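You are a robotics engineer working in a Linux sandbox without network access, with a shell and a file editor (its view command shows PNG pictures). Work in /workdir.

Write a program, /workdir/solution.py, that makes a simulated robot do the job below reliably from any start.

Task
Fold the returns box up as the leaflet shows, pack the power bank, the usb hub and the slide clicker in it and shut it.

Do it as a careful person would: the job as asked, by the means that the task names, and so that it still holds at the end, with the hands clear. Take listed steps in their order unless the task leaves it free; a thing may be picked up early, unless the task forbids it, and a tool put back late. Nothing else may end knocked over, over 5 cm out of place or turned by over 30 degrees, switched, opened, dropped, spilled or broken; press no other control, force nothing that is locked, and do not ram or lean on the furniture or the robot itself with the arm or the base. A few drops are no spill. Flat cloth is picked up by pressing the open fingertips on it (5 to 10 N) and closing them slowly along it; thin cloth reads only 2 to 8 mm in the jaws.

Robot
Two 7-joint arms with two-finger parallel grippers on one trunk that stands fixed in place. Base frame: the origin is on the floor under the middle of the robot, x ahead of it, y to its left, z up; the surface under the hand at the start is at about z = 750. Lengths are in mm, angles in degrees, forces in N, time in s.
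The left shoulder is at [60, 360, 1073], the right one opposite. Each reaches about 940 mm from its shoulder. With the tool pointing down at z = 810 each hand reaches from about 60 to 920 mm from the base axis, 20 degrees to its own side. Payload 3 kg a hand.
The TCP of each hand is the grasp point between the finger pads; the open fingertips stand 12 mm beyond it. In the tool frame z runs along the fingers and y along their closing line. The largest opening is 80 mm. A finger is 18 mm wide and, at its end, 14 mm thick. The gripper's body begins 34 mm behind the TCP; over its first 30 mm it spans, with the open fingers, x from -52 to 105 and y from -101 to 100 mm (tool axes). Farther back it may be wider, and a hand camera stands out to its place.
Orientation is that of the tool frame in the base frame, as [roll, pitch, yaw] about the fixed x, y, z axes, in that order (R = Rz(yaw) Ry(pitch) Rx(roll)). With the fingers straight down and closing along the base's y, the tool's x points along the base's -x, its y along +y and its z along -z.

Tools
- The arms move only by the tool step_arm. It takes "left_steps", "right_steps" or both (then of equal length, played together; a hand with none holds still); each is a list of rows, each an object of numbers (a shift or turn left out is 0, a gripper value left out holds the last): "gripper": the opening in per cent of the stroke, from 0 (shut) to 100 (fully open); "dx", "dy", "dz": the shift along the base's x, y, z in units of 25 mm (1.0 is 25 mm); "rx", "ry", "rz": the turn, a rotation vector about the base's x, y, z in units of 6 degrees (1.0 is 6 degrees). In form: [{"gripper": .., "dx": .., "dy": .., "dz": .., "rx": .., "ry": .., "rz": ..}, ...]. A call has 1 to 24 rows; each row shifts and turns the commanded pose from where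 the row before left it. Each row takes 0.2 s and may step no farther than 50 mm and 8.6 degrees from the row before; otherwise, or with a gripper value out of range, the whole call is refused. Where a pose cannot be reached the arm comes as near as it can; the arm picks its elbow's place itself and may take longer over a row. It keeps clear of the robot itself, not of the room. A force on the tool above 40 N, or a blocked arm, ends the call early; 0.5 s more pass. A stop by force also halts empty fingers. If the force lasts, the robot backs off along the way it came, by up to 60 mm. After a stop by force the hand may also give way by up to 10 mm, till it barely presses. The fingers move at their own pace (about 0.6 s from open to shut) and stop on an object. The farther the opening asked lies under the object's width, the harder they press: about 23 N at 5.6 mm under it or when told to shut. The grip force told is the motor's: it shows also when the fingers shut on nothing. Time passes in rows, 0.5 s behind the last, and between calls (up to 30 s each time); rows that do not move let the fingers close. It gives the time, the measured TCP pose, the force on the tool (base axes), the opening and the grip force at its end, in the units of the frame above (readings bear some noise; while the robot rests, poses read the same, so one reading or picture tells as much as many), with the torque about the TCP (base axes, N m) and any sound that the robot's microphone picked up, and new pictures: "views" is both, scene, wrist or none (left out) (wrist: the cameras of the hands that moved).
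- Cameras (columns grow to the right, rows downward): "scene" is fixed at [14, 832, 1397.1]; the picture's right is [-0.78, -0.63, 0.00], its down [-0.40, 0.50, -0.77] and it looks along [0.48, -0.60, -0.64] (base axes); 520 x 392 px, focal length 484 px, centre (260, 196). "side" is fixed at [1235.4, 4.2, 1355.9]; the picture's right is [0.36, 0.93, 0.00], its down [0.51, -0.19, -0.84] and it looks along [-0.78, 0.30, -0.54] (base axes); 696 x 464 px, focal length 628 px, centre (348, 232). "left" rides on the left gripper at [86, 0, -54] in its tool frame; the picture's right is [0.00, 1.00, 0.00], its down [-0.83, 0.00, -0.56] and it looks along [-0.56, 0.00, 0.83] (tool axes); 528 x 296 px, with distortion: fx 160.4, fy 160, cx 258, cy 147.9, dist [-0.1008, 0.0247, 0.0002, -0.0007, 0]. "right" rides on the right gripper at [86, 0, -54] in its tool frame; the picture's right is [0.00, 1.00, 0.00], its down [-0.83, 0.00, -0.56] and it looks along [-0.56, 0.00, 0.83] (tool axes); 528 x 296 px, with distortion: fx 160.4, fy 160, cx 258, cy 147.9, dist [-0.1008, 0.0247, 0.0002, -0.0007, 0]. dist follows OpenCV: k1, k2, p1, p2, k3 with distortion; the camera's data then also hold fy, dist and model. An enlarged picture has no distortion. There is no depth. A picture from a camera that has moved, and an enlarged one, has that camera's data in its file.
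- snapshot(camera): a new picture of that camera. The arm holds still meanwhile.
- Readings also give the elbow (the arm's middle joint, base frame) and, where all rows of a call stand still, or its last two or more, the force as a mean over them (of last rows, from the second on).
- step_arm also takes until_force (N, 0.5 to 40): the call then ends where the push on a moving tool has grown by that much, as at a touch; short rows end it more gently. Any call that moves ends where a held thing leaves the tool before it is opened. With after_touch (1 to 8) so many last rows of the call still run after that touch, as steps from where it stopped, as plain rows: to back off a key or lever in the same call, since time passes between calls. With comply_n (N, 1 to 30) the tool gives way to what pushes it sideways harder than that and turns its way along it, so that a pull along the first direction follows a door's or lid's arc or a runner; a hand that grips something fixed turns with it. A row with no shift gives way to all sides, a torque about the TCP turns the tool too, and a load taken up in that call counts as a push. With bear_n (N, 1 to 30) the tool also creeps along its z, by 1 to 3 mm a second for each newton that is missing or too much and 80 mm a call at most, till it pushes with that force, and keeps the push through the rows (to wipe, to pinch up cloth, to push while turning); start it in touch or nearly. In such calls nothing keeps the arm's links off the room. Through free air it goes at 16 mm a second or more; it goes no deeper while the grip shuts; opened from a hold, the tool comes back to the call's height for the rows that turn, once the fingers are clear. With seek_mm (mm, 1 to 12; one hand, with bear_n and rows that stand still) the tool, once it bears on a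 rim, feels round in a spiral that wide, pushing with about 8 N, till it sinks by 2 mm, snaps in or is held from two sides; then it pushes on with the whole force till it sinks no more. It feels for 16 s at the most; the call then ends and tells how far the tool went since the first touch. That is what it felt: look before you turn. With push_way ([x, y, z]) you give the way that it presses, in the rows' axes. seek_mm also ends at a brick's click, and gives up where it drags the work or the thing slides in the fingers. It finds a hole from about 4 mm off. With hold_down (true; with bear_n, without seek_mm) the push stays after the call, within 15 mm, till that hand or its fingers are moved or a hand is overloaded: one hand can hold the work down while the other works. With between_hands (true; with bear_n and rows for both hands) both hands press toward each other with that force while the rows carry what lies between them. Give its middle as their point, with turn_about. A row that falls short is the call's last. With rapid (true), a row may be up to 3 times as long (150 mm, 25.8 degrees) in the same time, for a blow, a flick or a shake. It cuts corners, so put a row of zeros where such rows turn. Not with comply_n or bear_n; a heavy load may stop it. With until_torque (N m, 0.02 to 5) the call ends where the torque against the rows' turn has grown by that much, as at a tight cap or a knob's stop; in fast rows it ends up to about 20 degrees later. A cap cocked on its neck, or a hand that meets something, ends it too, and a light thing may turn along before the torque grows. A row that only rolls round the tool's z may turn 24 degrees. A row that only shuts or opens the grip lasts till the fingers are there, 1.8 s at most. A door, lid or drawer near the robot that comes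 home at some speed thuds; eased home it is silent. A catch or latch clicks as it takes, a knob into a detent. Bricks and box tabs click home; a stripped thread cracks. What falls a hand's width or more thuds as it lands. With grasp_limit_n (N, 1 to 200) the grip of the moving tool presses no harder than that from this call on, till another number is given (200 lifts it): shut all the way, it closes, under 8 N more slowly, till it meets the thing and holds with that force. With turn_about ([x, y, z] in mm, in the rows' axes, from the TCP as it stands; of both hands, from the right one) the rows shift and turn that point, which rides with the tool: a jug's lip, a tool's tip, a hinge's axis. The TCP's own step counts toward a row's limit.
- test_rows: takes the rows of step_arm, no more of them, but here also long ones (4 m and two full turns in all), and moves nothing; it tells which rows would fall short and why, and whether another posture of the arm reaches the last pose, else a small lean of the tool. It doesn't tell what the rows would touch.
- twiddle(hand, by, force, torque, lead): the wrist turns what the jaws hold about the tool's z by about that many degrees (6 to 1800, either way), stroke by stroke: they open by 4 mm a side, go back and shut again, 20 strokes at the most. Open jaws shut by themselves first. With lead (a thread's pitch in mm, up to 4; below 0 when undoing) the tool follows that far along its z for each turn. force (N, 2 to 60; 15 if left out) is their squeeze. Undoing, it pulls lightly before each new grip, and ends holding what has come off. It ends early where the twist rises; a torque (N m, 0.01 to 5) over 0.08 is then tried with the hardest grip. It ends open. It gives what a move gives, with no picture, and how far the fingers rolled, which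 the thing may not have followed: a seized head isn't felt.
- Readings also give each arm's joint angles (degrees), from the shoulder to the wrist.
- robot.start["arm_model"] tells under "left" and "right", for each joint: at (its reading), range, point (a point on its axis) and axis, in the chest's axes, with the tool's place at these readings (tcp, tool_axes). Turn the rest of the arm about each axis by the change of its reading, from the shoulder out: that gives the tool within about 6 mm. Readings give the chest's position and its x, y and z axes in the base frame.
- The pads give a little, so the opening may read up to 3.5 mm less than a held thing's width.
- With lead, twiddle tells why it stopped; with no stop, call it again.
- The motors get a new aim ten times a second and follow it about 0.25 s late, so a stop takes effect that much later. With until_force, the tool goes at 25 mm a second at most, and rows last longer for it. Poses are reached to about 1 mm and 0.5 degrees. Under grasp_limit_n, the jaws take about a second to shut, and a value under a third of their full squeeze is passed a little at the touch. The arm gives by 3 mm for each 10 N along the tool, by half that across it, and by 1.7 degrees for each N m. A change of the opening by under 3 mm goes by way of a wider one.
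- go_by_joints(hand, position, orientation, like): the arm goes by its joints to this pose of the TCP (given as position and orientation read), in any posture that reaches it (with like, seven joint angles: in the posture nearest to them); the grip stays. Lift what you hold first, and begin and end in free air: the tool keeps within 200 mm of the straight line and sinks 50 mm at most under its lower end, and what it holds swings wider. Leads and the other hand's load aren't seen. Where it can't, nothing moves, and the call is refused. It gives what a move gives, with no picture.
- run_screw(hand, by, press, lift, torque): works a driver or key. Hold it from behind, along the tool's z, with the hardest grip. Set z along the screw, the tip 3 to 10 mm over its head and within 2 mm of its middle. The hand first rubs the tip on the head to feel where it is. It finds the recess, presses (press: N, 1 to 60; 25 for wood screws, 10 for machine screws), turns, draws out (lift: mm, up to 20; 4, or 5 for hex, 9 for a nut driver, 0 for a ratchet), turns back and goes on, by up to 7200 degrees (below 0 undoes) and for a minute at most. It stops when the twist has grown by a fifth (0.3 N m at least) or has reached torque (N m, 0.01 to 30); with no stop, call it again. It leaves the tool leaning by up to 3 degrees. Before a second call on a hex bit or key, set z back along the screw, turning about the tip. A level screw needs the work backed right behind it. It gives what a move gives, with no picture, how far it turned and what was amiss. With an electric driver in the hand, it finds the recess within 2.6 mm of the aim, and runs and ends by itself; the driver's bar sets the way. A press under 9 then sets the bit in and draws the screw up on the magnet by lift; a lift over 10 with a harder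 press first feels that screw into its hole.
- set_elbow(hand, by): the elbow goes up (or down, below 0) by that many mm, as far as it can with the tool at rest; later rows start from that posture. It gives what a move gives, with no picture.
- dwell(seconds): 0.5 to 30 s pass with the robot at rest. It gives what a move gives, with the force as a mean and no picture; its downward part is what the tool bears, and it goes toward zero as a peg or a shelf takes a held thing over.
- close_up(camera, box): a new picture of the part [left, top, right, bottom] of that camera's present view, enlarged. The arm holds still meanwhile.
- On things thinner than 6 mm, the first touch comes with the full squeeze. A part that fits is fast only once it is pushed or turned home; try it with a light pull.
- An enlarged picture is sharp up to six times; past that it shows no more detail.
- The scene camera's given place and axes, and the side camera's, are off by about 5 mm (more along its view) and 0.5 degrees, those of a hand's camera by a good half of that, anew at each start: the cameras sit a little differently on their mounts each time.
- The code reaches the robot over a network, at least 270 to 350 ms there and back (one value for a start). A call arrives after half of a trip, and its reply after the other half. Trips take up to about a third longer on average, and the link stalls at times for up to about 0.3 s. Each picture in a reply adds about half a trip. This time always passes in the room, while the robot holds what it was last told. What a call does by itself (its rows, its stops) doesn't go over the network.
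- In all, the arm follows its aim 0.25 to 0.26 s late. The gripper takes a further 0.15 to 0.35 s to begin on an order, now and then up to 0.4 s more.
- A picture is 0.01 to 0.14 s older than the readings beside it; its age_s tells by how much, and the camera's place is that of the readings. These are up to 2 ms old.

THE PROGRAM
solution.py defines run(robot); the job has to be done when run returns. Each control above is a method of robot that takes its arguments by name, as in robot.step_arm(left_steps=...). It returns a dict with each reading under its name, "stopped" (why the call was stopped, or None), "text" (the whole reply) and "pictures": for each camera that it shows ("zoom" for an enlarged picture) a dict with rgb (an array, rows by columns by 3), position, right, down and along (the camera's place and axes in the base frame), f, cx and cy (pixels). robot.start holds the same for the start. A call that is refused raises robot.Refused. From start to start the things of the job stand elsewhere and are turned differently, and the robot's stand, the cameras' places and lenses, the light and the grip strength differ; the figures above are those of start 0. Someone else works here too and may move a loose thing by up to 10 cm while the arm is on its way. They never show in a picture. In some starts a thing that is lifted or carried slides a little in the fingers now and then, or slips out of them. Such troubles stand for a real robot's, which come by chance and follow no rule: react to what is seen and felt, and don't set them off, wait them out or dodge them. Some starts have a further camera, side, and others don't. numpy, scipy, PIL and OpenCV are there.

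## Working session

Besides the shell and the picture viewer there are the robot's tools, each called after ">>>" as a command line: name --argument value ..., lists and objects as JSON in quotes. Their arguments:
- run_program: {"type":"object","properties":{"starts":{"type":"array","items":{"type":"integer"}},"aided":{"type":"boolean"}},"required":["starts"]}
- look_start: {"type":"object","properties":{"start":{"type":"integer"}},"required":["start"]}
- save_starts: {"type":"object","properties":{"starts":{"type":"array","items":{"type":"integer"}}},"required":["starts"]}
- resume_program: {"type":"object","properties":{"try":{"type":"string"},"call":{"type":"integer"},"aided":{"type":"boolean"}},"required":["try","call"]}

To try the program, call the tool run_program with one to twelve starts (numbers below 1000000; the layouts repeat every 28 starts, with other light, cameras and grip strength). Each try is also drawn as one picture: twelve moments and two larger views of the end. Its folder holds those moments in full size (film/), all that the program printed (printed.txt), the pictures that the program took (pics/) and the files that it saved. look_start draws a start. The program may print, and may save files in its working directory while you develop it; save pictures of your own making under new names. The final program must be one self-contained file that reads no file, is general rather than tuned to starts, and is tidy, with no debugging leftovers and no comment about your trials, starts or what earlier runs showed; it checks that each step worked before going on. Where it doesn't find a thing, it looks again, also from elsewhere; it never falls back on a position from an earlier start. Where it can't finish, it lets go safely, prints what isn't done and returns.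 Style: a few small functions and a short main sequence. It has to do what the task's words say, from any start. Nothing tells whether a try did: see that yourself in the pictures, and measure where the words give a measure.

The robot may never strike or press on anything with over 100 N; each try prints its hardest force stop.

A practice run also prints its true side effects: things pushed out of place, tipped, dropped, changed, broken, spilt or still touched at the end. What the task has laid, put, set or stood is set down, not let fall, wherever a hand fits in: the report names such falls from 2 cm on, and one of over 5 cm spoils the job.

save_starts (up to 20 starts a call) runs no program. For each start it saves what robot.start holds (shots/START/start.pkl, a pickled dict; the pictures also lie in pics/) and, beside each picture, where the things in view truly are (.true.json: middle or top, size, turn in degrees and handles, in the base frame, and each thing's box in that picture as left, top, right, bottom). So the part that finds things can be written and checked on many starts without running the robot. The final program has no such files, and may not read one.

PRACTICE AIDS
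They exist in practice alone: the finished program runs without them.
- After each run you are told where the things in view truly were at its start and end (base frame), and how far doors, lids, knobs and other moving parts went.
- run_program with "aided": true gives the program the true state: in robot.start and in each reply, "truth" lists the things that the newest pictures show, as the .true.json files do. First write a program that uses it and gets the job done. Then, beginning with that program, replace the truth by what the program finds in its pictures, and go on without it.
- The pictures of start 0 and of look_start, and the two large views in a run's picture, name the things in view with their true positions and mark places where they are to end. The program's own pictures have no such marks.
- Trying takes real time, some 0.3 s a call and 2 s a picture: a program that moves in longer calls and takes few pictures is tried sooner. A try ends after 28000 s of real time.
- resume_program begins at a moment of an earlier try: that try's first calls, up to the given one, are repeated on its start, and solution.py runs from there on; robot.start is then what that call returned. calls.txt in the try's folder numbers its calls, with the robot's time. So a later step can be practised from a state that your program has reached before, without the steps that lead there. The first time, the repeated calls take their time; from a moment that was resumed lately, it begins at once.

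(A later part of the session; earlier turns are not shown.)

>>> run_program --starts '[6,16,18,19,20,21,22,23,24,25,26,27]' --aided true

```text
start 6: the program ran to its end; ended at 1275 s after 478 calls; force stops 0; side effects: none; picture: runs/066_start6/film.png
truly, at the start (base frame, mm): returns box middle [576.0, 181.0, 751.0], turned -21.0 degrees; power bank middle [845.0, -191.0, 760.0], turned -126.0 degrees; returns box inside top [576.0, 182.0, 753.0], turned -21.0 degrees; usb hub middle [501.0, -98.0, 759.0], turned -65.0 degrees; slide clicker middle [694.0, -152.0, 760.0], turned -65.0 degrees; returns box left back ear middle [494.0, 322.0, 751.0], turned to 0.0 degrees (shut 90.0, open 0.0); returns box left side middle [457.0, 227.0, 751.0], turned to 0.0 degrees (shut 90.0, open 0.0); returns box back wall middle [613.0, 276.0, 751.0], turned to -0.0 degrees (shut 90.0, open 0.0); returns box left lid wing middle [540.0, 412.0, 751.0], turned to 0.0 degrees (shut 90.0, open 0.0); returns box left front ear middle [420.0, 131.0, 751.0], turned to -0.0 degrees (shut 90.0, open 0.0); returns box lid middle [648.0, 367.0, 751.0], turned to 0.0 degrees (shut 90.0, open 0.0); returns box front wall middle [539.0, 85.0, 751.0], turned to -0.0 degrees (shut 90.0, open 0.0); returns box wall top middle [528.0, 59.0, 751.0], turned to -0.0 degrees (shut 90.0, open 0.0); returns box right back ear middle [731.0, 230.0, 751.0], turned to 0.0 degrees (shut 90.0, open 0.0); returns box right side middle [694.0, 135.0, 751.0], turned to 0.0 degrees (shut 90.0, open 0.0); returns box inner wall middle [518.0, 32.0, 751.0], turned to -0.0 degrees (shut 90.0, open 0.0)
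truly, at the end (base frame, mm): returns box middle [534.0, 0.0, 751.0], turned -90.0 degrees; power bank middle [537.0, 68.0, 763.0], turned 90.0 degrees; returns box inside top [536.0, 0.0, 753.0], turned -90.0 degrees; usb hub middle [534.0, 6.0, 762.0], turned 180.0 degrees; slide clicker middle [536.0, -51.0, 763.0], turned -90.0 degrees; returns box right lid wing middle [536.0, -98.0, 783.0], turned to 87.8 degrees (shut 90.0, open 0.0); returns box right side middle [535.0, -102.0, 777.0], turned to 89.2 degrees (shut 90.0, open 0.0); returns box right front ear middle [461.0, -73.0, 777.0], turned to 89.6 degrees (shut 90.0, open 0.0); returns box wall top middle [461.0, 0.0, 803.0], turned to 85.8 degrees (shut 90.0, open 0.0); returns box lid middle [539.0, 0.0, 802.0], turned to 89.9 degrees (shut 90.0, open 0.0); returns box right back ear middle [608.0, -73.0, 777.0], turned to 90.0 degrees (shut 90.0, open 0.0); returns box lid flap middle [471.0, 0.0, 781.0], turned to 100.2 degrees (shut 90.0, open 0.0); returns box inner wall middle [464.0, 0.0, 778.0], turned to 93.4 degrees (shut 90.0, open 0.0); returns box front wall middle [457.0, 0.0, 777.0], turned to 89.4 degrees (shut 90.0, open 0.0)
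truly, parts that move: returns box left back ear turns from 90 (shut) to 0 (open) degrees: 0 at the start, -41.7 to 151 on the way, 90 at the end; returns box left side turns from 90 (shut) to 0 (open) degrees: 0 at the start, 0 to 149.9 on the way, 89.5 at the end; returns box back wall turns from 90 (shut) to 0 (open) degrees: -0 at the start, -1 to 45.4 on the way, 44.6 at the end; returns box left lid wing turns from 90 (shut) to 0 (open) degrees: 0 at the start, 0 to 100.6 on the way, 87.9 at the end; returns box left front ear turns from 90 (shut) to 0 (open) degrees: -0 at the start, -41.7 to 151 on the way, 89.6 at the end; returns box lid turns from 90 (shut) to 0 (open) degrees: 0 at the start, -0.1 to 89.9 on the way, 89.9 at the end; returns box front wall turns from 90 (shut) to 0 (open) degrees: -0 at the start, -0.3 to 90.5 on the way, 89.4 at the end; returns box wall top turns from 90 (shut) to 0 (open) degrees: -0 at the start, -0.3 to 97.3 on the way, 85.8 at the end
The box is folded up, packed and shut.

start 16: the program ran to its end; ended at 1283 s after 473 calls; force stops 0; side effects: none; picture: runs/066_start16/film.png
truly, at the start (base frame, mm): returns box middle [601.0, 120.0, 751.0], turned 29.0 degrees; power bank middle [511.0, -138.0, 760.0], turned -105.0 degrees; returns box inside top [600.0, 122.0, 753.0], turned 29.0 degrees; usb hub middle [658.0, -147.0, 759.0], turned -93.0 degrees; slide clicker middle [753.0, -114.0, 760.0], turned -36.0 degrees; returns box back wall middle [551.0, 209.0, 751.0], turned to -0.0 degrees (shut 90.0, open 0.0); returns box lid middle [504.0, 294.0, 751.0], turned to -0.0 degrees (shut 90.0, open 0.0); returns box left lid wing middle [400.0, 240.0, 751.0], turned to 0.0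 degrees (shut 90.0, open 0.0); returns box left back ear middle [440.0, 147.0, 751.0], turned to 0.0 degrees (shut 90.0, open 0.0); returns box right lid wing middle [604.0, 354.0, 751.0], turned to 0.0 degrees (shut 90.0, open 0.0); returns box lid flap middle [459.0, 375.0, 751.0], turned to 0.0 degrees (shut 90.0, open 0.0); returns box right back ear middle [662.0, 271.0, 751.0], turned to 0.0 degrees (shut 90.0, open 0.0); returns box left side middle [490.0, 58.0, 751.0], turned to 0.0 degrees (shut 90.0, open 0.0); returns box right side middle [712.0, 182.0, 751.0], turned to 0.0 degrees (shut 90.0, open 0.0); returns box left front ear middle [540.0, -31.0, 751.0], turned to -0.0 degrees (shut 90.0, open 0.0); returns box front wall middle [651.0, 31.0, 751.0], turned to -0.0 degrees (shut 90.0, open 0.0)
truly, at the end (base frame, mm): returns box middle [536.0, -3.0, 751.0], turned -90.0 degrees; power bank middle [540.0, 60.0, 763.0], turned -90.0 degrees; returns box inside top [538.0, -3.0, 753.0], turned -90.0 degrees; usb hub middle [543.0, 2.0, 762.0], turned -180.0 degrees; slide clicker middle [540.0, -55.0, 763.0], turned -89.0 degrees; returns box right lid wing middle [538.0, -100.0, 784.0], turned to 87.9 degrees (shut 90.0, open 0.0); returns box right side middle [537.0, -104.0, 777.0], turned to 89.4 degrees (shut 90.0, open 0.0); returns box right front ear middle [463.0, -75.0, 777.0], turned to 89.6 degrees (shut 90.0, open 0.0); returns box wall top middle [463.0, -3.0, 803.0], turned to 85.7 degrees (shut 90.0, open 0.0); returns box lid middle [541.0, -3.0, 804.0], turned to 89.2 degrees (shut 90.0, open 0.0); returns box right back ear middle [610.0, -75.0, 777.0], turned to 89.8 degrees (shut 90.0, open 0.0); returns box lid flap middle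 [473.0, -3.0, 784.0], turned to 99.2 degrees (shut 90.0, open 0.0); returns box inner wall middle [467.0, -3.0, 778.0], turned to 93.4 degrees (shut 90.0, open 0.0); returns box front wall middle [459.0, -3.0, 777.0], turned to 89.4 degrees (shut 90.0, open 0.0)
truly, parts that move: returns box back wall turns from 90 (shut) to 0 (open) degrees: -0 at the start, -1.3 to 45.3 on the way, 44.2 at the end; returns box lid turns from 90 (shut) to 0 (open) degrees: -0 at the start, -0.2 to 89.2 on the way, 89.2 at the end; returns box left lid wing turns from 90 (shut) to 0 (open) degrees: 0 at the start, 0 to 101.7 on the way, 87.9 at the end; returns box left back ear turns from 90 (shut) to 0 (open) degrees: 0 at the start, -43.6 to 151.4 on the way, 90 at the end; returns box right lid wing turns from 90 (shut) to 0 (open) degrees: 0 at the start, -0.1 to 101.5 on the way, 87.9 at the end; returns box lid flap turns from 90 (shut) to 0 (open) degrees: 0 at the start, 0 to 165.3 on the way, 99.2 at the end; returns box right back ear turns from 90 (shut) to 0 (open) degrees: 0 at the start, -38.6 to 150.5 on the way, 89.8 at the end; returns box left side turns from 90 (shut) to 0 (open) degrees: 0 at the start, 0 to 150.4 on the way, 89.6 at the end
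The box is folded up, packed and shut.

start 18: the program ran to its end; ended at 1274 s after 472 calls; force stops 0; side effects: none; picture: runs/066_start18/film.png
truly, at the start (base frame, mm): returns box middle [527.0, 183.0, 751.0], turned 20.0 degrees; power bank middle [440.0, -291.0, 760.0], turned 142.0 degrees; returns box inside top [526.0, 184.0, 753.0], turned 20.0 degrees; usb hub middle [376.0, 1.0, 759.0], turned -59.0 degrees; slide clicker middle [622.0, -92.0, 760.0], turned 89.0 degrees; returns box right back ear middle [612.0, 321.0, 751.0], turned to 0.0 degrees (shut 90.0, open 0.0); returns box right side middle [646.0, 226.0, 751.0], turned to 0.0 degrees (shut 90.0, open 0.0); returns box back wall middle [492.0, 279.0, 751.0], turned to -0.0 degrees (shut 90.0, open 0.0); leaflet middle [833.0, 213.0, 883.0], turned -81.0 degrees; returns box right lid wing middle [568.0, 413.0, 751.0], turned to 0.0 degrees (shut 90.0, open 0.0); returns box right front ear middle [681.0, 129.0, 751.0], turned to -0.0 degrees (shut 90.0, open 0.0); returns box lid middle [459.0, 370.0, 751.0], turned to 0.0 degrees (shut 90.0, open 0.0); returns box front wall middle [561.0, 86.0, 751.0], turned to -0.0 degrees (shut 90.0, open 0.0); returns box wall top middle [571.0, 59.0, 751.0], turned to -0.0 degrees (shut 90.0, open 0.0); returns box left back ear middle [373.0, 236.0, 751.0], turned to 0.0 degrees (shut 90.0, open 0.0); returns box inner wall middle [581.0, 33.0, 751.0], turned to -0.0 degrees (shut 90.0, open 0.0)
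truly, at the end (base frame, mm): returns box middle [440.0, 1.0, 751.0], turned -89.0 degrees; power bank middle [443.0, 69.0, 763.0], turned 91.0 degrees; returns box inside top [441.0, 1.0, 753.0], turned -89.0 degrees; usb hub middle [443.0, 7.0, 762.0], turned -179.0 degrees; slide clicker middle [444.0, -51.0, 763.0], turned 91.0 degrees; returns box right lid wing middle [443.0, -97.0, 783.0], turned to 87.8 degrees (shut 90.0, open 0.0); returns box right side middle [441.0, -101.0, 777.0], turned to 89.3 degrees (shut 90.0, open 0.0); returns box right front ear middle [367.0, -72.0, 777.0], turned to 89.6 degrees (shut 90.0, open 0.0); returns box right back ear middle [514.0, -72.0, 777.0], turned to 89.6 degrees (shut 90.0, open 0.0); returns box lid middle [445.0, 1.0, 802.0], turned to 90.7 degrees (shut 90.0, open 0.0); returns box wall top middle [366.0, 0.0, 803.0], turned to 85.3 degrees (shut 90.0, open 0.0); returns box lid flap middle [378.0, 0.0, 782.0], turned to 101.5 degrees (shut 90.0, open 0.0); returns box inner wall middle [370.0, 0.0, 778.0], turned to 93.9 degrees (shut 90.0, open 0.0)
truly, parts that move: returns box right back ear turns from 90 (shut) to 0 (open) degrees: 0 at the start, -47.6 to 150.9 on the way, 89.6 at the end; returns box right side turns from 90 (shut) to 0 (open) degrees: 0 at the start, 0 to 151.5 on the way, 89.3 at the end; returns box back wall turns from 90 (shut) to 0 (open) degrees: -0 at the start, -0.8 to 45.6 on the way, 43.9 at the end; returns box right lid wing turns from 90 (shut) to 0 (open) degrees: 0 at the start, -0.1 to 101.4 on the way, 87.8 at the end; returns box right front ear turns from 90 (shut) to 0 (open) degrees: -0 at the start, -47.7 to 150.7 on the way, 89.6 at the end; returns box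 lid turns from 90 (shut) to 0 (open) degrees: 0 at the start, -0.3 to 90.7 on the way, 90.7 at the end; returns box front wall turns from 90 (shut) to 0 (open) degrees: -0 at the start, -0.2 to 90.5 on the way, 89.5 at the end; returns box wall top turns from 90 (shut) to 0 (open) degrees: -0 at the start, -0.3 to 97.9 on the way, 85.3 at the end
The box is folded up, packed and shut.

start 19: the program ran to its end; ended at 1249 s after 467 calls; force stops 0; side effects: none; picture: runs/066_start19/film.png
truly, at the start (base frame, mm): returns box middle [464.0, 112.0, 751.0], turned 10.0 degrees; power bank middle [456.0, -196.0, 760.0], turned 117.0 degrees; returns box inside top [463.0, 114.0, 753.0], turned 10.0 degrees; usb hub middle [760.0, -119.0, 759.0], turned 177.0 degrees; slide clicker middle [549.0, -81.0, 760.0], turned -79.0 degrees; returns box right back ear middle [570.0, 235.0, 751.0], turned to 0.0 degrees (shut 90.0, open 0.0); returns box right lid wing middle [542.0, 332.0, 751.0], turned to 0.0 degrees (shut 90.0, open 0.0); returns box right side middle [589.0, 135.0, 751.0], turned to 0.0 degrees (shut 90.0, open 0.0); leaflet middle [885.0, 238.0, 883.0], turned -87.0 degrees; returns box back wall middle [445.0, 213.0, 751.0], turned to 0.0 degrees (shut 90.0, open 0.0); returns box lid middle [428.0, 308.0, 751.0], turned to 0.0 degrees (shut 90.0, open 0.0); returns box inner wall middle [493.0, -45.0, 751.0], turned to 0.0 degrees (shut 90.0, open 0.0); returns box right front ear middle [607.0, 34.0, 751.0], turned to -0.0 degrees (shut 90.0, open 0.0); returns box lid flap middle [411.0, 399.0, 751.0], turned to 0.0 degrees (shut 90.0, open 0.0); returns box wall top middle [487.0, -17.0, 751.0], turned to 0.0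 degrees (shut 90.0, open 0.0); returns box front wall middle [482.0, 12.0, 751.0], turned to -0.0 degrees (shut 90.0, open 0.0)
truly, at the end (base frame, mm): returns box middle [438.0, 3.0, 751.0], turned -90.0 degrees; power bank middle [440.0, 70.0, 763.0], turned 90.0 degrees; returns box inside top [439.0, 3.0, 753.0], turned -90.0 degrees; usb hub middle [441.0, 10.0, 762.0], turned 180.0 degrees; slide clicker middle [444.0, -49.0, 763.0], turned -90.0 degrees; returns box right lid wing middle [440.0, -95.0, 783.0], turned to 87.9 degrees (shut 90.0, open 0.0); returns box right side middle [438.0, -99.0, 777.0], turned to 89.5 degrees (shut 90.0, open 0.0); returns box right back ear middle [511.0, -70.0, 777.0], turned to 89.9 degrees (shut 90.0, open 0.0); returns box right front ear middle [364.0, -69.0, 777.0], turned to 89.6 degrees (shut 90.0, open 0.0); returns box lid middle [443.0, 3.0, 802.0], turned to 90.4 degrees (shut 90.0, open 0.0); returns box wall top middle [364.0, 3.0, 803.0], turned to 86.9 degrees (shut 90.0, open 0.0); returns box lid flap middle [376.0, 3.0, 781.0], turned to 102.2 degrees (shut 90.0, open 0.0); returns box inner wall middle [368.0, 3.0, 778.0], turned to 92.3 degrees (shut 90.0, open 0.0)
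truly, parts that move: returns box right back ear turns from 90 (shut) to 0 (open) degrees: 0 at the start, -39.6 to 150.7 on the way, 89.9 at the end; returns box right lid wing turns from 90 (shut) to 0 (open) degrees: 0 at the start, -0.1 to 101.8 on the way, 87.9 at the end; returns box right side turns from 90 (shut) to 0 (open) degrees: 0 at the start, 0 to 149.4 on the way, 89.5 at the end; returns box back wall turns from 90 (shut) to 0 (open) degrees: 0 at the start, -0.9 to 45.5 on the way, 42.3 at the end; returns box lid turns from 90 (shut) to 0 (open) degrees: 0 at the start, -0.1 to 90.4 on the way, 90.4 at the end; returns box inner wall turns from 90 (shut) to 0 (open) degrees: 0 at the start, 0 to 110.5 on the way, 92.3 at the end; returns box right front ear turns from 90 (shut) to 0 (open) degrees: -0 at the start, -39.7 to 151.9 on the way, 89.6 at the end; returns box lid flap turns from 90 (shut) to 0 (open) degrees: 0 at the start, 0 to 170.3 on the way, 102.2 at the end
The box is folded up, packed and shut.

start 20: the program ran to its end; ended at 1245 s after 461 calls; force stops 0; side effects: none; picture: runs/066_start20/film.png
truly, at the start (base frame, mm): returns box middle [553.0, 96.0, 751.0], turned -22.0 degrees; power bank middle [474.0, -156.0, 760.0], turned -2.0 degrees; returns box inside top [553.0, 98.0, 753.0], turned -22.0 degrees; usb hub middle [615.0, -150.0, 759.0], turned 37.0 degrees; slide clicker middle [639.0, -270.0, 760.0], turned 14.0 degrees; returns box back wall middle [591.0, 191.0, 751.0], turned to -0.0 degrees (shut 90.0, open 0.0); returns box left back ear middle [474.0, 239.0, 751.0], turned to 0.0 degrees (shut 90.0, open 0.0); returns box right back ear middle [709.0, 143.0, 751.0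], turned to 0.0 degrees (shut 90.0, open 0.0); returns box left side middle [435.0, 145.0, 751.0], turned to 0.0 degrees (shut 90.0, open 0.0); returns box lid middle [628.0, 281.0, 751.0], turned to 0.0 degrees (shut 90.0, open 0.0); returns box right side middle [670.0, 48.0, 751.0], turned to 0.0 degrees (shut 90.0, open 0.0); returns box inner wall middle [492.0, -51.0, 751.0], turned to -0.0 degrees (shut 90.0, open 0.0); returns box front wall middle [514.0, 2.0, 751.0], turned to -0.0 degrees (shut 90.0, open 0.0); returns box left lid wing middle [522.0, 328.0, 751.0], turned to 0.0 degrees (shut 90.0, open 0.0); returns box right lid wing middle [737.0, 240.0, 751.0], turned to 0.0 degrees (shut 90.0, open 0.0); returns box wall top middle [503.0, -25.0, 751.0], turned to -0.0 degrees (shut 90.0, open 0.0)
truly, at the end (base frame, mm): returns box middle [486.0, 1.0, 751.0], turned -89.0 degrees; power bank middle [488.0, 67.0, 763.0], turned -89.0 degrees; returns box inside top [488.0, 1.0, 753.0], turned -89.0 degrees; usb hub middle [491.0, 6.0, 762.0], turned 1.0 degrees; slide clicker middle [492.0, -51.0, 763.0], turned -89.0 degrees; returns box right lid wing middle [491.0, -97.0, 784.0], turned to 87.8 degrees (shut 90.0, open 0.0); returns box right side middle [488.0, -101.0, 777.0], turned to 89.2 degrees (shut 90.0, open 0.0); returns box right front ear middle [414.0, -73.0, 777.0], turned to 89.6 degrees (shut 90.0, open 0.0); returns box right back ear middle [561.0, -72.0, 777.0], turned to 89.6 degrees (shut 90.0, open 0.0); returns box wall top middle [413.0, 0.0, 803.0], turned to 85.7 degrees (shut 90.0, open 0.0); returns box lid middle [493.0, 1.0, 803.0], turned to 91.4 degrees (shut 90.0, open 0.0); returns box lid flap middle [425.0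, 0.0, 783.0], turned to 99.8 degrees (shut 90.0, open 0.0); returns box inner wall middle [417.0, 0.0, 778.0], turned to 93.5 degrees (shut 90.0, open 0.0); returns box front wall middle [410.0, 0.0, 777.0], turned to 89.4 degrees (shut 90.0, open 0.0)
truly, parts that move: returns box back wall turns from 90 (shut) to 0 (open) degrees: -0 at the start, -1.2 to 45.4 on the way, 43.3 at the end; returns box left back ear turns from 90 (shut) to 0 (open) degrees: 0 at the start, -50.7 to 150.6 on the way, 89.3 at the end; returns box right back ear turns from 90 (shut) to 0 (open) degrees: 0 at the start, -31.2 to 150.5 on the way, 89.6 at the end; returns box left side turns from 90 (shut) to 0 (open) degrees: 0 at the start, 0 to 152.3 on the way, 89.8 at the end; returns box lid turns from 90 (shut) to 0 (open) degrees: 0 at the start, -0.2 to 91.4 on the way, 91.4 at the end; returns box right side turns from 90 (shut) to 0 (open) degrees: 0 at the start, 0 to 147.5 on the way, 89.2 at the end; returns box inner wall turns from 90 (shut) to 0 (open) degrees: -0 at the start, -0 to 110.9 on the way, 93.5 at the end; returns box front wall turns from 90 (shut) to 0 (open) degrees: -0 at the start, -1.7 to 90.5 on the way, 89.4 at the end
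The box is folded up, packed and shut.

start 21: the program ran to its end; ended at 1282 s after 485 calls; force stops 0; side effects: none; picture: runs/066_start21/film.png
truly, at the start (base frame, mm): returns box middle [572.0, 77.0, 751.0], turned -30.0 degrees; power bank middle [495.0, -182.0, 760.0], turned -177.0 degrees; returns box inside top [573.0, 78.0, 753.0], turned -30.0 degrees; usb hub middle [761.0, -2.0, 759.0], turned 80.0 degrees; slide clicker middle [568.0, -214.0, 760.0], turned 8.0 degrees; returns box lid middle [670.0, 250.0, 751.0], turned to 0.0 degrees (shut 90.0, open 0.0); returns box left lid wing middle [570.0, 310.0, 751.0], turned to 0.0 degrees (shut 90.0, open 0.0); returns box back wall middle [622.0, 166.0, 751.0], turned to -0.0 degrees (shut 90.0, open 0.0); returns box lid flap middle [715.0, 331.0, 751.0], turned to 0.0 degrees (shut 90.0, open 0.0); returns box left back ear middle [511.0, 228.0, 751.0], turned to 0.0 degrees (shut 90.0, open 0.0); returns box right lid wing middle [773.0, 195.0, 751.0], turned to 0.0 degrees (shut 90.0, open 0.0); returns box inner wall middle [493.0, -62.0, 751.0], turned to -0.0 degrees (shut 90.0, open 0.0); returns box right back ear middle [732.0, 103.0, 751.0], turned to 0.0 degrees (shut 90.0, open 0.0); returns box wall top middle [507.0, -38.0, 751.0], turned to -0.0 degrees (shut 90.0, open 0.0); returns box left side middle [461.0, 139.0, 751.0], turned to 0.0 degrees (shut 90.0, open 0.0); returns box right front ear middle [632.0, -75.0, 751.0], turned to -0.0 degrees (shut 90.0, open 0.0)
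truly, at the end (base frame, mm): returns box middle [542.0, -1.0, 751.0], turned -89.0 degrees; power bank middle [545.0, 61.0, 763.0], turned 92.0 degrees; returns box inside top [544.0, -1.0, 753.0], turned -89.0 degrees; usb hub middle [547.0, 5.0, 762.0], turned 1.0 degrees; slide clicker middle [546.0, -52.0, 763.0], turned -88.0 degrees; returns box right lid wing middle [547.0, -98.0, 783.0], turned to 87.8 degrees (shut 90.0, open 0.0); returns box right side middle [545.0, -103.0, 777.0], turned to 89.2 degrees (shut 90.0, open 0.0); returns box right front ear middle [471.0, -75.0, 777.0], turned to 89.6 degrees (shut 90.0, open 0.0); returns box wall top middle [469.0, -3.0, 803.0], turned to 85.0 degrees (shut 90.0, open 0.0); returns box lid middle [548.0, -1.0, 803.0], turned to 90.2 degrees (shut 90.0, open 0.0); returns box right back ear middle [617.0, -72.0, 777.0], turned to 90.1 degrees (shut 90.0, open 0.0); returns box lid flap middle [481.0, -2.0, 782.0], turned to 102.9 degrees (shut 90.0, open 0.0); returns box inner wall middle [473.0, -2.0, 778.0], turned to 94.1 degrees (shut 90.0, open 0.0); returns box front wall middle [465.0, -3.0, 777.0], turned to 89.5 degrees (shut 90.0, open 0.0)
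truly, parts that move: returns box lid turns from 90 (shut) to 0 (open) degrees: 0 at the start, -0.3 to 90.2 on the way, 90.2 at the end; returns box left lid wing turns from 90 (shut) to 0 (open) degrees: 0 at the start, 0 to 95.2 on the way, 87.8 at the end; returns box back wall turns from 90 (shut) to 0 (open) degrees: -0 at the start, -2.4 to 45.3 on the way, 44.4 at the end; returns box lid flap turns from 90 (shut) to 0 (open) degrees: 0 at the start, 0 to 171.4 on the way, 102.9 at the end; returns box left back ear turns from 90 (shut) to 0 (open) degrees: 0 at the start, -28.4 to 151.5 on the way, 90 at the end; returns box right lid wing turns from 90 (shut) to 0 (open) degrees: 0 at the start, -0.1 to 106.9 on the way, 87.8 at the end; returns box inner wall turns from 90 (shut) to 0 (open) degrees: -0 at the start, -0 to 109.5 on the way, 94.1 at the end; returns box right back ear turns from 90 (shut) to 0 (open) degrees: 0 at the start, -51.7 to 150.6 on the way, 90.1 at the end
The box is folded up, packed and shut.

start 22: the program ran to its end; ended at 1506 s after 556 calls; force stops 1, the hardest at 40 N; side effects: none; picture: runs/066_start22/film.png
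truly, at the start (base frame, mm): returns box middle [627.0, 332.0, 751.0], turned -19.0 degrees; power bank middle [442.0, -60.0, 760.0], turned -13.0 degrees; returns box inside top [628.0, 334.0, 753.0], turned -19.0 degrees; usb hub middle [718.0, 89.0, 759.0], turned -146.0 degrees; slide clicker middle [592.0, -18.0, 760.0], turned 25.0 degrees; returns box left front ear middle [474.0, 276.0, 751.0], turned to -0.0 degrees (shut 90.0, open 0.0); returns box left side middle [507.0, 373.0, 751.0], turned to 0.0 degrees (shut 90.0, open 0.0); returns box left back ear middle [540.0, 469.0, 751.0], turned to 0.0 degrees (shut 90.0, open 0.0); returns box front wall middle [595.0, 235.0, 751.0], turned to -0.0 degrees (shut 90.0, open 0.0); returns box wall top middle [585.0, 208.0, 751.0], turned to -0.0 degrees (shut 90.0, open 0.0); returns box inner wall middle [576.0, 181.0, 751.0], turned to -0.0 degrees (shut 90.0, open 0.0); returns box back wall middle [660.0, 429.0, 751.0], turned to -0.0 degrees (shut 90.0, open 0.0); returns box left lid wing middle [582.0, 561.0, 751.0], turned to 0.0 degrees (shut 90.0, open 0.0); returns box right front ear middle [715.0, 194.0, 751.0], turned to -0.0 degrees (shut 90.0, open 0.0); returns box right side middle [748.0, 291.0, 751.0], turned to 0.0 degrees (shut 90.0, open 0.0); returns box lid middle [691.0, 521.0, 751.0], turned to 0.0 degrees (shut 90.0, open 0.0)
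truly, at the end (base frame, mm): returns box middle [440.0, 5.0, 751.0], turned -90.0 degrees; power bank middle [442.0, 66.0, 763.0], turned -90.0 degrees; returns box inside top [441.0, 5.0, 753.0], turned -90.0 degrees; usb hub middle [443.0, 8.0, 762.0], turned -180.0 degrees; slide clicker middle [444.0, -48.0, 763.0], turned -90.0 degrees; returns box right lid wing middle [443.0, -93.0, 783.0], turned to 87.9 degrees (shut 90.0, open 0.0); returns box right side middle [440.0, -97.0, 777.0], turned to 89.8 degrees (shut 90.0, open 0.0); returns box right back ear middle [513.0, -68.0, 777.0], turned to 89.5 degrees (shut 90.0, open 0.0); returns box right front ear middle [366.0, -68.0, 777.0], turned to 89.6 degrees (shut 90.0, open 0.0); returns box lid middle [445.0, 5.0, 803.0], turned to 90.9 degrees (shut 90.0, open 0.0); returns box wall top middle [366.0, 5.0, 803.0], turned to 86.8 degrees (shut 90.0, open 0.0); returns box lid flap middle [379.0, 5.0, 782.0], turned to 103.3 degrees (shut 90.0, open 0.0)
truly, parts that move: returns box left front ear turns from 90 (shut) to 0 (open) degrees: -0 at the start, -48.5 to 151.1 on the way, 89.6 at the end; returns box left side turns from 90 (shut) to 0 (open) degrees: 0 at the start, 0 to 151.7 on the way, 89.7 at the end; returns box left back ear turns from 90 (shut) to 0 (open) degrees: 0 at the start, -48.4 to 150.9 on the way, 89.3 at the end; returns box front wall turns from 90 (shut) to 0 (open) degrees: -0 at the start, -3.1 to 90.5 on the way, 89.4 at the end; returns box wall top turns from 90 (shut) to 0 (open) degrees: -0 at the start, -0.2 to 98 on the way, 86.8 at the end; returns box inner wall turns from 90 (shut) to 0 (open) degrees: -0 at the start, -0.1 to 110.7 on the way, 92.4 at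 the end; returns box back wall turns from 90 (shut) to 0 (open) degrees: -0 at the start, -0.3 to 45.3 on the way, 43.5 at the end; returns box left lid wing turns from 90 (shut) to 0 (open) degrees: 0 at the start, 0 to 100.2 on the way, 87.9 at the end
fold_near_side: stopped in row 17 (left hand): the force on the tool passed its limit at 40 N (the readings are from after the sto
carry: stopped in row 1 (right hand): the held thing left the tool; the commanded pose is now the measured one
The box is folded up, packed and shut.

start 23: the program ran to its end; ended at 1279 s after 467 calls; force stops 0; side effects: none; picture: runs/066_start23/film.png
truly, at the start (base frame, mm): returns box middle [585.0, 135.0, 751.0], turned 11.0 degrees; power bank middle [499.0, -226.0, 760.0], turned 96.0 degrees; returns box inside top [585.0, 137.0, 753.0], turned 11.0 degrees; usb hub middle [627.0, -144.0, 759.0], turned -26.0 degrees; slide clicker middle [814.0, -117.0, 760.0], turned -57.0 degrees; returns box back wall middle [565.0, 235.0, 751.0], turned to -0.0 degrees (shut 90.0, open 0.0); returns box lid middle [546.0, 330.0, 751.0], turned to 0.0 degrees (shut 90.0, open 0.0); returns box right back ear middle [690.0, 259.0, 751.0], turned to 0.0 degrees (shut 90.0, open 0.0); returns box right lid wing middle [660.0, 356.0, 751.0], turned to 0.0 degrees (shut 90.0, open 0.0); returns box left back ear middle [441.0, 210.0, 751.0], turned to 0.0 degrees (shut 90.0, open 0.0); returns box left lid wing middle [432.0, 311.0, 751.0], turned to 0.0 degrees (shut 90.0, open 0.0); returns box lid flap middle [528.0, 421.0, 751.0], turned to 0.0 degrees (shut 90.0, open 0.0); returns box right side middle [710.0, 160.0, 751.0], turned to 0.0 degrees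 (shut 90.0, open 0.0); returns box left side middle [460.0, 110.0, 751.0], turned to 0.0 degrees (shut 90.0, open 0.0); returns box inner wall middle [616.0, -22.0, 751.0], turned to -0.0 degrees (shut 90.0, open 0.0); returns box front wall middle [605.0, 35.0, 751.0], turned to -0.0 degrees (shut 90.0, open 0.0)
truly, at the end (base frame, mm): returns box middle [540.0, 1.0, 751.0], turned -90.0 degrees; power bank middle [544.0, 63.0, 763.0], turned 90.0 degrees; returns box inside top [542.0, 1.0, 753.0], turned -90.0 degrees; usb hub middle [543.0, 5.0, 762.0], turned 0.0 degrees; slide clicker middle [543.0, -52.0, 763.0], turned -90.0 degrees; returns box right lid wing middle [545.0, -97.0, 783.0], turned to 87.9 degrees (shut 90.0, open 0.0); returns box right side middle [541.0, -101.0, 777.0], turned to 89.8 degrees (shut 90.0, open 0.0); returns box right front ear middle [468.0, -72.0, 777.0], turned to 89.6 degrees (shut 90.0, open 0.0); returns box wall top middle [467.0, 0.0, 803.0], turned to 85.9 degrees (shut 90.0, open 0.0); returns box lid middle [547.0, 1.0, 802.0], turned to 92.3 degrees (shut 90.0, open 0.0); returns box right back ear middle [614.0, -72.0, 777.0], turned to 89.5 degrees (shut 90.0, open 0.0); returns box lid flap middle [481.0, 1.0, 782.0], turned to 102.7 degrees (shut 90.0, open 0.0); returns box inner wall middle [471.0, 1.0, 778.0], turned to 93.2 degrees (shut 90.0, open 0.0); returns box front wall middle [464.0, 0.0, 777.0], turned to 89.5 degrees (shut 90.0, open 0.0)
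truly, parts that move: returns box back wall turns from 90 (shut) to 0 (open) degrees: -0 at the start, -1 to 45.4 on the way, 44.4 at the end; returns box lid turns from 90 (shut) to 0 (open) degrees: 0 at the start, -0.1 to 92.3 on the way, 92.3 at the end; returns box right back ear turns from 90 (shut) to 0 (open) degrees: 0 at the start, -43.8 to 151.1 on the way, 89.5 at the end; returns box right lid wing turns from 90 (shut) to 0 (open) degrees: 0 at the start, -0.1 to 99.9 on the way, 87.9 at the end; returns box left back ear turns from 90 (shut) to 0 (open) degrees: 0 at the start, -46.3 to 151.2 on the way, 89.4 at the end; returns box left lid wing turns from 90 (shut) to 0 (open) degrees: 0 at the start, 0 to 100.7 on the way, 88 at the end; returns box lid flap turns from 90 (shut) to 0 (open) degrees: 0 at the start, 0 to 171 on the way, 102.7 at the end; returns box right side turns from 90 (shut) to 0 (open) degrees: 0 at the start, 0 to 150.5 on the way, 89.8 at the end
The box is folded up, packed and shut.

start 24: the program ran to its end; ended at 1330 s after 506 calls; force stops 1, the hardest at 40 N; side effects: none; picture: runs/066_start24/film.png
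truly, at the start (base frame, mm): returns box middle [517.0, 209.0, 751.0], turned -1.0 degrees; power bank middle [454.0, -59.0, 760.0], turned -23.0 degrees; returns box inside top [517.0, 211.0, 753.0], turned -1.0 degrees; usb hub middle [738.0, -119.0, 759.0], turned -50.0 degrees; slide clicker middle [552.0, -175.0, 760.0], turned 75.0 degrees; returns box back wall middle [520.0, 311.0, 751.0], turned to -0.0 degrees (shut 90.0, open 0.0); returns box right back ear middle [647.0, 308.0, 751.0], turned to 0.0 degrees (shut 90.0, open 0.0); returns box lid middle [522.0, 408.0, 751.0], turned to 0.0 degrees (shut 90.0, open 0.0); returns box right lid wing middle [639.0, 409.0, 751.0], turned to 0.0 degrees (shut 90.0, open 0.0); returns box right side middle [644.0, 206.0, 751.0], turned to 0.0 degrees (shut 90.0, open 0.0); returns box lid flap middle [525.0, 501.0, 751.0], turned to 0.0 degrees (shut 90.0, open 0.0); returns box left back ear middle [393.0, 314.0, 751.0], turned to 0.0 degrees (shut 90.0, open 0.0); returns box left lid wing middle [406.0, 415.0, 751.0], turned to 0.0 degrees (shut 90.0, open 0.0); returns box left side middle [390.0, 212.0, 751.0], turned to 0.0 degrees (shut 90.0, open 0.0); returns box front wall middle [514.0, 107.0, 751.0], turned to -0.0 degrees (shut 90.0, open 0.0); returns box right front ear middle [641.0, 103.0, 751.0], turned to -0.0 degrees (shut 90.0, open 0.0)
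truly, at the end (base frame, mm): returns box middle [441.0, 3.0, 751.0], turned -89.0 degrees; power bank middle [443.0, 69.0, 763.0], turned -89.0 degrees; returns box inside top [443.0, 3.0, 753.0], turned -89.0 degrees; usb hub middle [445.0, 8.0, 762.0], turned -179.0 degrees; slide clicker middle [447.0, -50.0, 763.0], turned 91.0 degrees; returns box right lid wing middle [444.0, -95.0, 783.0], turned to 87.8 degrees (shut 90.0, open 0.0); returns box right side middle [443.0, -99.0, 777.0], turned to 89.2 degrees (shut 90.0, open 0.0); returns box right front ear middle [369.0, -71.0, 777.0], turned to 89.6 degrees (shut 90.0, open 0.0); returns box right back ear middle [515.0, -69.0, 777.0], turned to 90.4 degrees (shut 90.0, open 0.0); returns box lid middle [446.0, 3.0, 802.0], turned to 90.4 degrees (shut 90.0, open 0.0); returns box wall top middle [367.0, 1.0, 803.0], turned to 86.0 degrees (shut 90.0, open 0.0); returns box lid flap middle [379.0, 2.0, 781.0], turned to 102.5 degrees (shut 90.0, open 0.0); returns box inner wall middle [371.0, 1.0, 778.0], turned to 93.2 degrees (shut 90.0, open 0.0); returns box front wall middle [364.0, 1.0, 777.0], turned to 89.4 degrees (shut 90.0, open 0.0)
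truly, parts that move: returns box back wall turns from 90 (shut) to 0 (open) degrees: -0 at the start, -0.6 to 45.6 on the way, 43.4 at the end; returns box right back ear turns from 90 (shut) to 0 (open) degrees: 0 at the start, -37.9 to 150.7 on the way, 90.4 at the end; returns box lid turns from 90 (shut) to 0 (open) degrees: 0 at the start, -0.1 to 90.4 on the way, 90.4 at the end; returns box right lid wing turns from 90 (shut) to 0 (open) degrees: 0 at the start, -0.1 to 100 on the way, 87.8 at the end; returns box right side turns from 90 (shut) to 0 (open) degrees: 0 at the start, 0 to 149 on the way, 89.2 at the end; returns box lid flap turns from 90 (shut) to 0 (open) degrees: 0 at the start, 0 to 170.7 on the way, 102.5 at the end; returns box left back ear turns from 90 (shut) to 0 (open) degrees: 0 at the start, -53 to 151.1 on the way, 90 at the end; returns box left lid wing turns from 90 (shut) to 0 (open) degrees: 0 at the start, 0 to 103.9 on the way, 87.9 at the end
roll_front: stopped in row 5 (left hand): the force on the tool passed its limit at 40 N (the readings are from after the stop); t
The box is folded up, packed and shut.

start 25: the program ran to its end; ended at 1268 s after 479 calls; force stops 0; side effects: none; picture: runs/066_start25/film.png
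truly, at the start (base frame, mm): returns box middle [696.0, 160.0, 751.0], turned -4.0 degrees; power bank middle [496.0, -156.0, 760.0], turned 93.0 degrees; returns box inside top [696.0, 162.0, 753.0], turned -4.0 degrees; usb hub middle [600.0, -107.0, 759.0], turned 64.0 degrees; slide clicker middle [767.0, -113.0, 760.0], turned -3.0 degrees; returns box left side middle [569.0, 169.0, 751.0], turned to 0.0 degrees (shut 90.0, open 0.0); returns box left back ear middle [576.0, 270.0, 751.0], turned to 0.0 degrees (shut 90.0, open 0.0); returns box back wall middle [703.0, 262.0, 751.0], turned to -0.0 degrees (shut 90.0, open 0.0); returns box left front ear middle [563.0, 66.0, 751.0], turned to -0.0 degrees (shut 90.0, open 0.0); returns box left lid wing middle [593.0, 370.0, 751.0], turned to 0.0 degrees (shut 90.0, open 0.0); returns box front wall middle [689.0, 58.0, 751.0], turned to -0.0 degrees (shut 90.0, open 0.0); returns box lid middle [709.0, 359.0, 751.0], turned to 0.0 degrees (shut 90.0, open 0.0); returns box wall top middle [688.0, 29.0, 751.0], turned to -0.0 degrees (shut 90.0, open 0.0); returns box inner wall middle [686.0, 1.0, 751.0], turned to -0.0 degrees (shut 90.0, open 0.0); returns box right side middle [823.0, 152.0, 751.0], turned to 0.0 degrees (shut 90.0, open 0.0); returns box right back ear middle [830.0, 253.0, 751.0], turned to 0.0 degrees (shut 90.0, open 0.0)
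truly, at the end (base frame, mm): returns box middle [538.0, 4.0, 751.0], turned -89.0 degrees; power bank middle [540.0, 69.0, 763.0], turned 91.0 degrees; returns box inside top [540.0, 4.0, 753.0], turned -89.0 degrees; usb hub middle [542.0, 11.0, 762.0], turned 0.0 degrees; slide clicker middle [541.0, -48.0, 763.0], turned -89.0 degrees; returns box right lid wing middle [540.0, -93.0, 784.0], turned to 87.8 degrees (shut 90.0, open 0.0); returns box right side middle [539.0, -98.0, 777.0], turned to 89.2 degrees (shut 90.0, open 0.0); returns box right front ear middle [465.0, -69.0, 777.0], turned to 89.6 degrees (shut 90.0, open 0.0); returns box wall top middle [464.0, 3.0, 803.0], turned to 86.5 degrees (shut 90.0, open 0.0); returns box lid middle [543.0, 4.0, 803.0], turned to 89.0 degrees (shut 90.0, open 0.0); returns box right back ear middle [612.0, -68.0, 777.0], turned to 90.0 degrees (shut 90.0, open 0.0); returns box lid flap middle [475.0, 4.0, 783.0], turned to 100.8 degrees (shut 90.0, open 0.0); returns box inner wall middle [468.0, 4.0, 778.0], turned to 92.7 degrees (shut 90.0, open 0.0); returns box front wall middle [461.0, 3.0, 777.0], turned to 89.4 degrees (shut 90.0, open 0.0)
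truly, parts that move: returns box left side turns from 90 (shut) to 0 (open) degrees: 0 at the start, 0 to 151.7 on the way, 89.2 at the end; returns box left back ear turns from 90 (shut) to 0 (open) degrees: 0 at the start, -48.3 to 151.2 on the way, 90 at the end; returns box back wall turns from 90 (shut) to 0 (open) degrees: -0 at the start, -0.9 to 45.1 on the way, 43.8 at the end; returns box left front ear turns from 90 (shut) to 0 (open) degrees: -0 at the start, -48.3 to 151.3 on the way, 89.6 at the end; returns box left lid wing turns from 90 (shut) to 0 (open) degrees: 0 at the start, 0 to 104.2 on the way, 87.8 at the end; returns box front wall turns from 90 (shut) to 0 (open) degrees: -0 at the start, -0.1 to 90.5 on the way, 89.4 at the end; returns box lid turns from 90 (shut) to 0 (open) degrees: 0 at the start, -0.1 to 89 on the way, 89 at the end; returns box wall top turns from 90 (shut) to 0 (open) degrees: -0 at the start, -0.2 to 98.1 on the way, 86.5 at the end
The box is folded up, packed and shut.

start 26: the program ran to its end; ended at 1228 s after 465 calls; force stops 0; side effects: none; picture: runs/066_start26/film.png
truly, at the start (base frame, mm): returns box middle [570.0, 178.0, 751.0], turned 9.0 degrees; power bank middle [748.0, -195.0, 760.0], turned 5.0 degrees; returns box inside top [569.0, 180.0, 753.0], turned 9.0 degrees; usb hub middle [556.0, -276.0, 759.0], turned 86.0 degrees; slide clicker middle [556.0, -96.0, 760.0], turned 58.0 degrees; returns box right side middle [695.0, 198.0, 751.0], turned to 0.0 degrees (shut 90.0, open 0.0); returns box right back ear middle [679.0, 298.0, 751.0], turned to 0.0 degrees (shut 90.0, open 0.0); returns box back wall middle [554.0, 279.0, 751.0], turned to -0.0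 degrees (shut 90.0, open 0.0); returns box inner wall middle [594.0, 21.0, 751.0], turned to -0.0 degrees (shut 90.0, open 0.0); returns box right front ear middle [711.0, 97.0, 751.0], turned to -0.0 degrees (shut 90.0, open 0.0); returns box right lid wing middle [654.0, 396.0, 751.0], turned to 0.0 degrees (shut 90.0, open 0.0); returns box front wall middle [585.0, 77.0, 751.0], turned to -0.0 degrees (shut 90.0, open 0.0); returns box wall top middle [590.0, 49.0, 751.0], turned to -0.0 degrees (shut 90.0, open 0.0); returns box lid middle [539.0, 375.0, 751.0], turned to 0.0 degrees (shut 90.0, open 0.0); returns box left front ear middle [460.0, 58.0, 751.0], turned to -0.0 degrees (shut 90.0, open 0.0); returns box left side middle [444.0, 159.0, 751.0], turned to 0.0 degrees (shut 90.0, open 0.0)
truly, at the end (base frame, mm): returns box middle [539.0, 2.0, 751.0], turned -90.0 degrees; power bank middle [542.0, 65.0, 763.0], turned -90.0 degrees; returns box inside top [541.0, 2.0, 753.0], turned -90.0 degrees; usb hub middle [543.0, 8.0, 762.0], turned 0.0 degrees; slide clicker middle [546.0, -49.0, 763.0], turned 91.0 degrees; returns box right lid wing middle [543.0, -96.0, 782.0], turned to 87.9 degrees (shut 90.0, open 0.0); returns box right side middle [540.0, -100.0, 777.0], turned to 89.3 degrees (shut 90.0, open 0.0); returns box right front ear middle [467.0, -71.0, 777.0], turned to 89.6 degrees (shut 90.0, open 0.0); returns box wall top middle [466.0, 1.0, 803.0], turned to 85.7 degrees (shut 90.0, open 0.0); returns box lid middle [545.0, 2.0, 802.0], turned to 91.2 degrees (shut 90.0, open 0.0); returns box right back ear middle [613.0, -71.0, 777.0], turned to 89.6 degrees (shut 90.0, open 0.0); returns box lid flap middle [477.0, 1.0,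 780.0], turned to 99.1 degrees (shut 90.0, open 0.0); returns box inner wall middle [470.0, 1.0, 778.0], turned to 93.5 degrees (shut 90.0, open 0.0); returns box front wall middle [463.0, 1.0, 777.0], turned to 89.4 degrees (shut 90.0, open 0.0)
truly, parts that move: returns box right side turns from 90 (shut) to 0 (open) degrees: 0 at the start, 0 to 149.1 on the way, 89.3 at the end; returns box right back ear turns from 90 (shut) to 0 (open) degrees: 0 at the start, -38.2 to 151.1 on the way, 89.6 at the end; returns box back wall turns from 90 (shut) to 0 (open) degrees: -0 at the start, -1.4 to 45.5 on the way, 43.2 at the end; returns box inner wall turns from 90 (shut) to 0 (open) degrees: -0 at the start, -0 to 112.1 on the way, 93.5 at the end; returns box right front ear turns from 90 (shut) to 0 (open) degrees: -0 at the start, -38.3 to 150.6 on the way, 89.6 at the end; returns box right lid wing turns from 90 (shut) to 0 (open) degrees: 0 at the start, -0.1 to 100.9 on the way, 87.9 at the end; returns box front wall turns from 90 (shut) to 0 (open) degrees: -0 at the start, -2.1 to 90.5 on the way, 89.4 at the end; returns box wall top turns from 90 (shut) to 0 (open) degrees: -0 at the start, -0.2 to 98.3 on the way, 85.7 at the end
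The box is folded up, packed and shut.

start 27: the program ran to its end; ended at 1282 s after 479 calls; force stops 0; side effects: none; picture: runs/066_start27/film.png
truly, at the start (base frame, mm): returns box middle [568.0, 173.0, 751.0], turned 18.0 degrees; power bank middle [525.0, -84.0, 760.0], turned 13.0 degrees; returns box inside top [567.0, 174.0, 753.0], turned 18.0 degrees; usb hub middle [836.0, -21.0, 759.0], turned 110.0 degrees; slide clicker middle [683.0, -94.0, 760.0], turned -177.0 degrees; returns box back wall middle [535.0, 270.0, 751.0], turned to -0.0 degrees (shut 90.0, open 0.0); returns box lid middle [505.0, 362.0, 751.0], turned to -0.0 degrees (shut 90.0, open 0.0); returns box left back ear middle [415.0, 229.0, 751.0], turned to 0.0 degrees (shut 90.0, open 0.0); returns box left lid wing middle [393.0, 328.0, 751.0], turned to 0.0 degrees (shut 90.0, open 0.0); returns box right lid wing middle [614.0, 401.0, 751.0], turned to 0.0 degrees (shut 90.0, open 0.0); returns box right back ear middle [656.0, 309.0, 751.0], turned to 0.0 degrees (shut 90.0, open 0.0); returns box lid flap middle [476.0, 449.0, 751.0], turned to 0.0 degrees (shut 90.0, open 0.0); returns box left side middle [447.0, 132.0, 751.0], turned to 0.0 degrees (shut 90.0, open 0.0); returns box right side middle [688.0, 213.0, 751.0], turned to 0.0 degrees (shut 90.0, open 0.0); returns box front wall middle [600.0, 75.0, 751.0], turned to -0.0 degrees (shut 90.0, open 0.0); returns box left front ear middle [479.0, 35.0, 751.0], turned to -0.0 degrees (shut 90.0, open 0.0)
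truly, at the end (base frame, mm): returns box middle [537.0, -3.0, 751.0], turned -90.0 degrees; power bank middle [539.0, 61.0, 763.0], turned -90.0 degrees; returns box inside top [538.0, -3.0, 753.0], turned -90.0 degrees; usb hub middle [539.0, 3.0, 762.0], turned 0.0 degrees; slide clicker middle [541.0, -54.0, 763.0], turned 90.0 degrees; returns box right lid wing middle [538.0, -100.0, 783.0], turned to 87.9 degrees (shut 90.0, open 0.0); returns box right side middle [536.0, -104.0, 777.0], turned to 89.7 degrees (shut 90.0, open 0.0); returns box right front ear middle [463.0, -75.0, 777.0], turned to 89.6 degrees (shut 90.0, open 0.0); returns box wall top middle [463.0, -3.0, 803.0], turned to 86.1 degrees (shut 90.0, open 0.0); returns box lid middle [541.0, -3.0, 803.0], turned to 89.3 degrees (shut 90.0, open 0.0); returns box right back ear middle [610.0, -76.0, 777.0], turned to 90.0 degrees (shut 90.0, open 0.0); returns box lid flap middle [474.0, -3.0, 782.0], turned to 101.1 degrees (shut 90.0, open 0.0); returns box inner wall middle [467.0, -3.0, 778.0], turned to 93.1 degrees (shut 90.0, open 0.0); returns box front wall middle [460.0, -3.0, 777.0], turned to 89.4 degrees (shut 90.0, open 0.0)
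truly, parts that move: returns box back wall turns from 90 (shut) to 0 (open) degrees: -0 at the start, -0.7 to 45.4 on the way, 44.3 at the end; returns box lid turns from 90 (shut) to 0 (open) degrees: -0 at the start, -0.4 to 89.3 on the way, 89.3 at the end; returns box left back ear turns from 90 (shut) to 0 (open) degrees: 0 at the start, -39.5 to 150.9 on the way, 89.9 at the end; returns box left lid wing turns from 90 (shut) to 0 (open) degrees: 0 at the start, 0 to 101.3 on the way, 87.9 at the end; returns box right lid wing turns from 90 (shut) to 0 (open) degrees: 0 at the start, -0.1 to 102 on the way, 87.9 at the end; returns box right back ear turns from 90 (shut) to 0 (open) degrees: 0 at the start, -42.4 to 150.7 on the way, 90 at the end; returns box lid flap turns from 90 (shut) to 0 (open) degrees: 0 at the start, 0 to 168.4 on the way, 101.1 at the end; returns box left side turns from 90 (shut) to 0 (open) degrees: 0 at the start, 0 to 149.4 on the way, 89.6 at the end
The box is folded up, packed and shut.
```

```bash
cd /workdir; cp -r src src_066
f(){ sed -e "s/'//g" -e 's/\.0,/,/g; s/  */ /g' runs/066_start$1/out.txt | sed -n "/^$2/,/^$3/p" | cut -c1-${4:-150}; }
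f 22 raise_far fold_front_ears; f 22 crease_lid packed 170; f 24 raise_front seat_tabs 110 | sed -n '4,22p'; ls v | head -40; ls pics | head
```

```text
raise_far_panels 132 326 [439.1 -1.8] 1.1 err [0.1 1.2] fs:13/17 fw:12/16 clk 0
fold_near_side: stopped in row 17 (left hand): the force on the tool passed its limit at 40 N (the readings are from after the stop); the commanded po
fold_near_side 155 386 [482.1 0.6] 1.8 err [0.1 1.6] ns:74/72 nfe:-3/-2 nbe:-2/-2 clk 0
slide_blank 166 413 [433.8 -4.2] 0.0 err [0.8 1.8] clk 0
fold_near_side 183 478 [435. -3.7] 0.1 err [0. 1.3] ns:89/91 nfe:-25/-26 nbe:-27/-26 clk 0
fold_far_side 203 552 [434.4 -3.4] 0.3 err [0.4 1.6] fs:91/91 ffe:-27/-27 fbe:-26/-27 clk 0
fold_front_ears 228 652 [436.3 -3.4] 0.4 err [0.3 1.6] nfe:90/90 ffe:90/90 clk 0
crease_lid 440 1248 [471.3 27.3] -2.8 err [1.3 1.3] bw:47/23 lid:9/12 clk 2
 hover power bank 443 -0.01 [-2.5 12. ] [ 18.5 -85. ]
packed 445 320.0 {power: [377, -318, 94.0], usb h: [560, -330, 90.0], slide: [470, -330, 90.0]} 0
 225 tip [-65.7 46.1] gap 59.8 0.0 F [-0.4 4. ] [90.5 93.2 9. ] [-0.1 -0.9] 0
 227 tip [-68.1 22.9] gap 40.2 1.4 F [3.7 1.7] [89.7 97.7 52.8] [-0.1 -0.9] 0
 229 tip [-69.2 21.7] gap 40.1 0.6 F [1.6 3.6] [89.6 97.6 55.6] [-0.1 -0.9] 0
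 231 tip [-68.8 21.2] gap 39.8 0.1 F [1.2 2.1] [89.5 97.3 55.9] [-0.1 -0.9] 0
 233 tip [-70.6 21.2] gap 32.3 2.5 F [5. 1.] [88.8 97. 62.4] [-0.1 -0.9] 0
roll_front: stopped in row 5 (left hand): the force on the tool passed its limit at 40 N (the readings are fro
 238 tip [-72.3 23.9] gap 68.5 0.1 F [0. 0.9] [64.4 62.9 41.1] [-1.1 0.1] 0
 240 tip [-63.5 82. ] gap 68.4 0.2 F [ 0.3 -0.4] [52.1 57.1 39.4] [-0.9 6.1] 0
roll_front 245 686 [442.1 -2.5] 2.0 err [ 1.1 -2.5] fw:64/52 wt:53/57 iw:63/39 clk 0
 251 tip [-76.9 55.8] gap 80.0 0.1 F [-1.5 0.2] [52.1 57.1 39.4] [-1. 2.5] 0
 253 tip [-76.2 56.3] gap 80.0 0.0 F [0.5 0.1] [52.1 57.1 39.4] [-1. 2.5] 0
 256 tip [-61.5 49.8] gap 39.3 0.6 F [-3.1 0.3] [86.2 57. 39.4] [-0. 2.5] 0
 259 tip [-67.8 23.2] gap 39.5 1.1 F [2.3 1.3] [88.5 90.4 64.7] [-0. 2.5] 0
 261 tip [-69.1 21.5] gap 38.7 0.8 F [1.8 1.1] [88.7 93.4 64.8] [-0. 2.5] 0
 263 tip [-69.2 21.6] gap 39.3 0.9 F [ 1.4 -0.2] [88.7 93.4 64.8] [-0. 2.5] 0
 265 tip [-69.3 23.2] gap 31.5 3.2 F [ 6.7 -0.9] [88.8 93.6 67.1] [-0. 2.5] 0
 267 tip [-71.2 25.7] gap 26.1 11.7 F [9.7 1.8] [88.7 86.3 77.8] [-0.1 1.5] 0
 269 tip [-73. 26.7] gap 22.1 14.4 F [11.3 0.4] [88.9 76.4 93.2] [-0.1 0.5] 0
 271 tip [-75.3 26.7] gap 14.9 24.3 F [6.6 2.6] [ 90.4 73.2 107. ] [-0.1 0.5] 0
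055_start7_a.png
055_start9_a.png
a.png
b.png
c.png
d.png
flat.png
jam.png
m.png
scenes0.png
scenes1.png
w16.png
```

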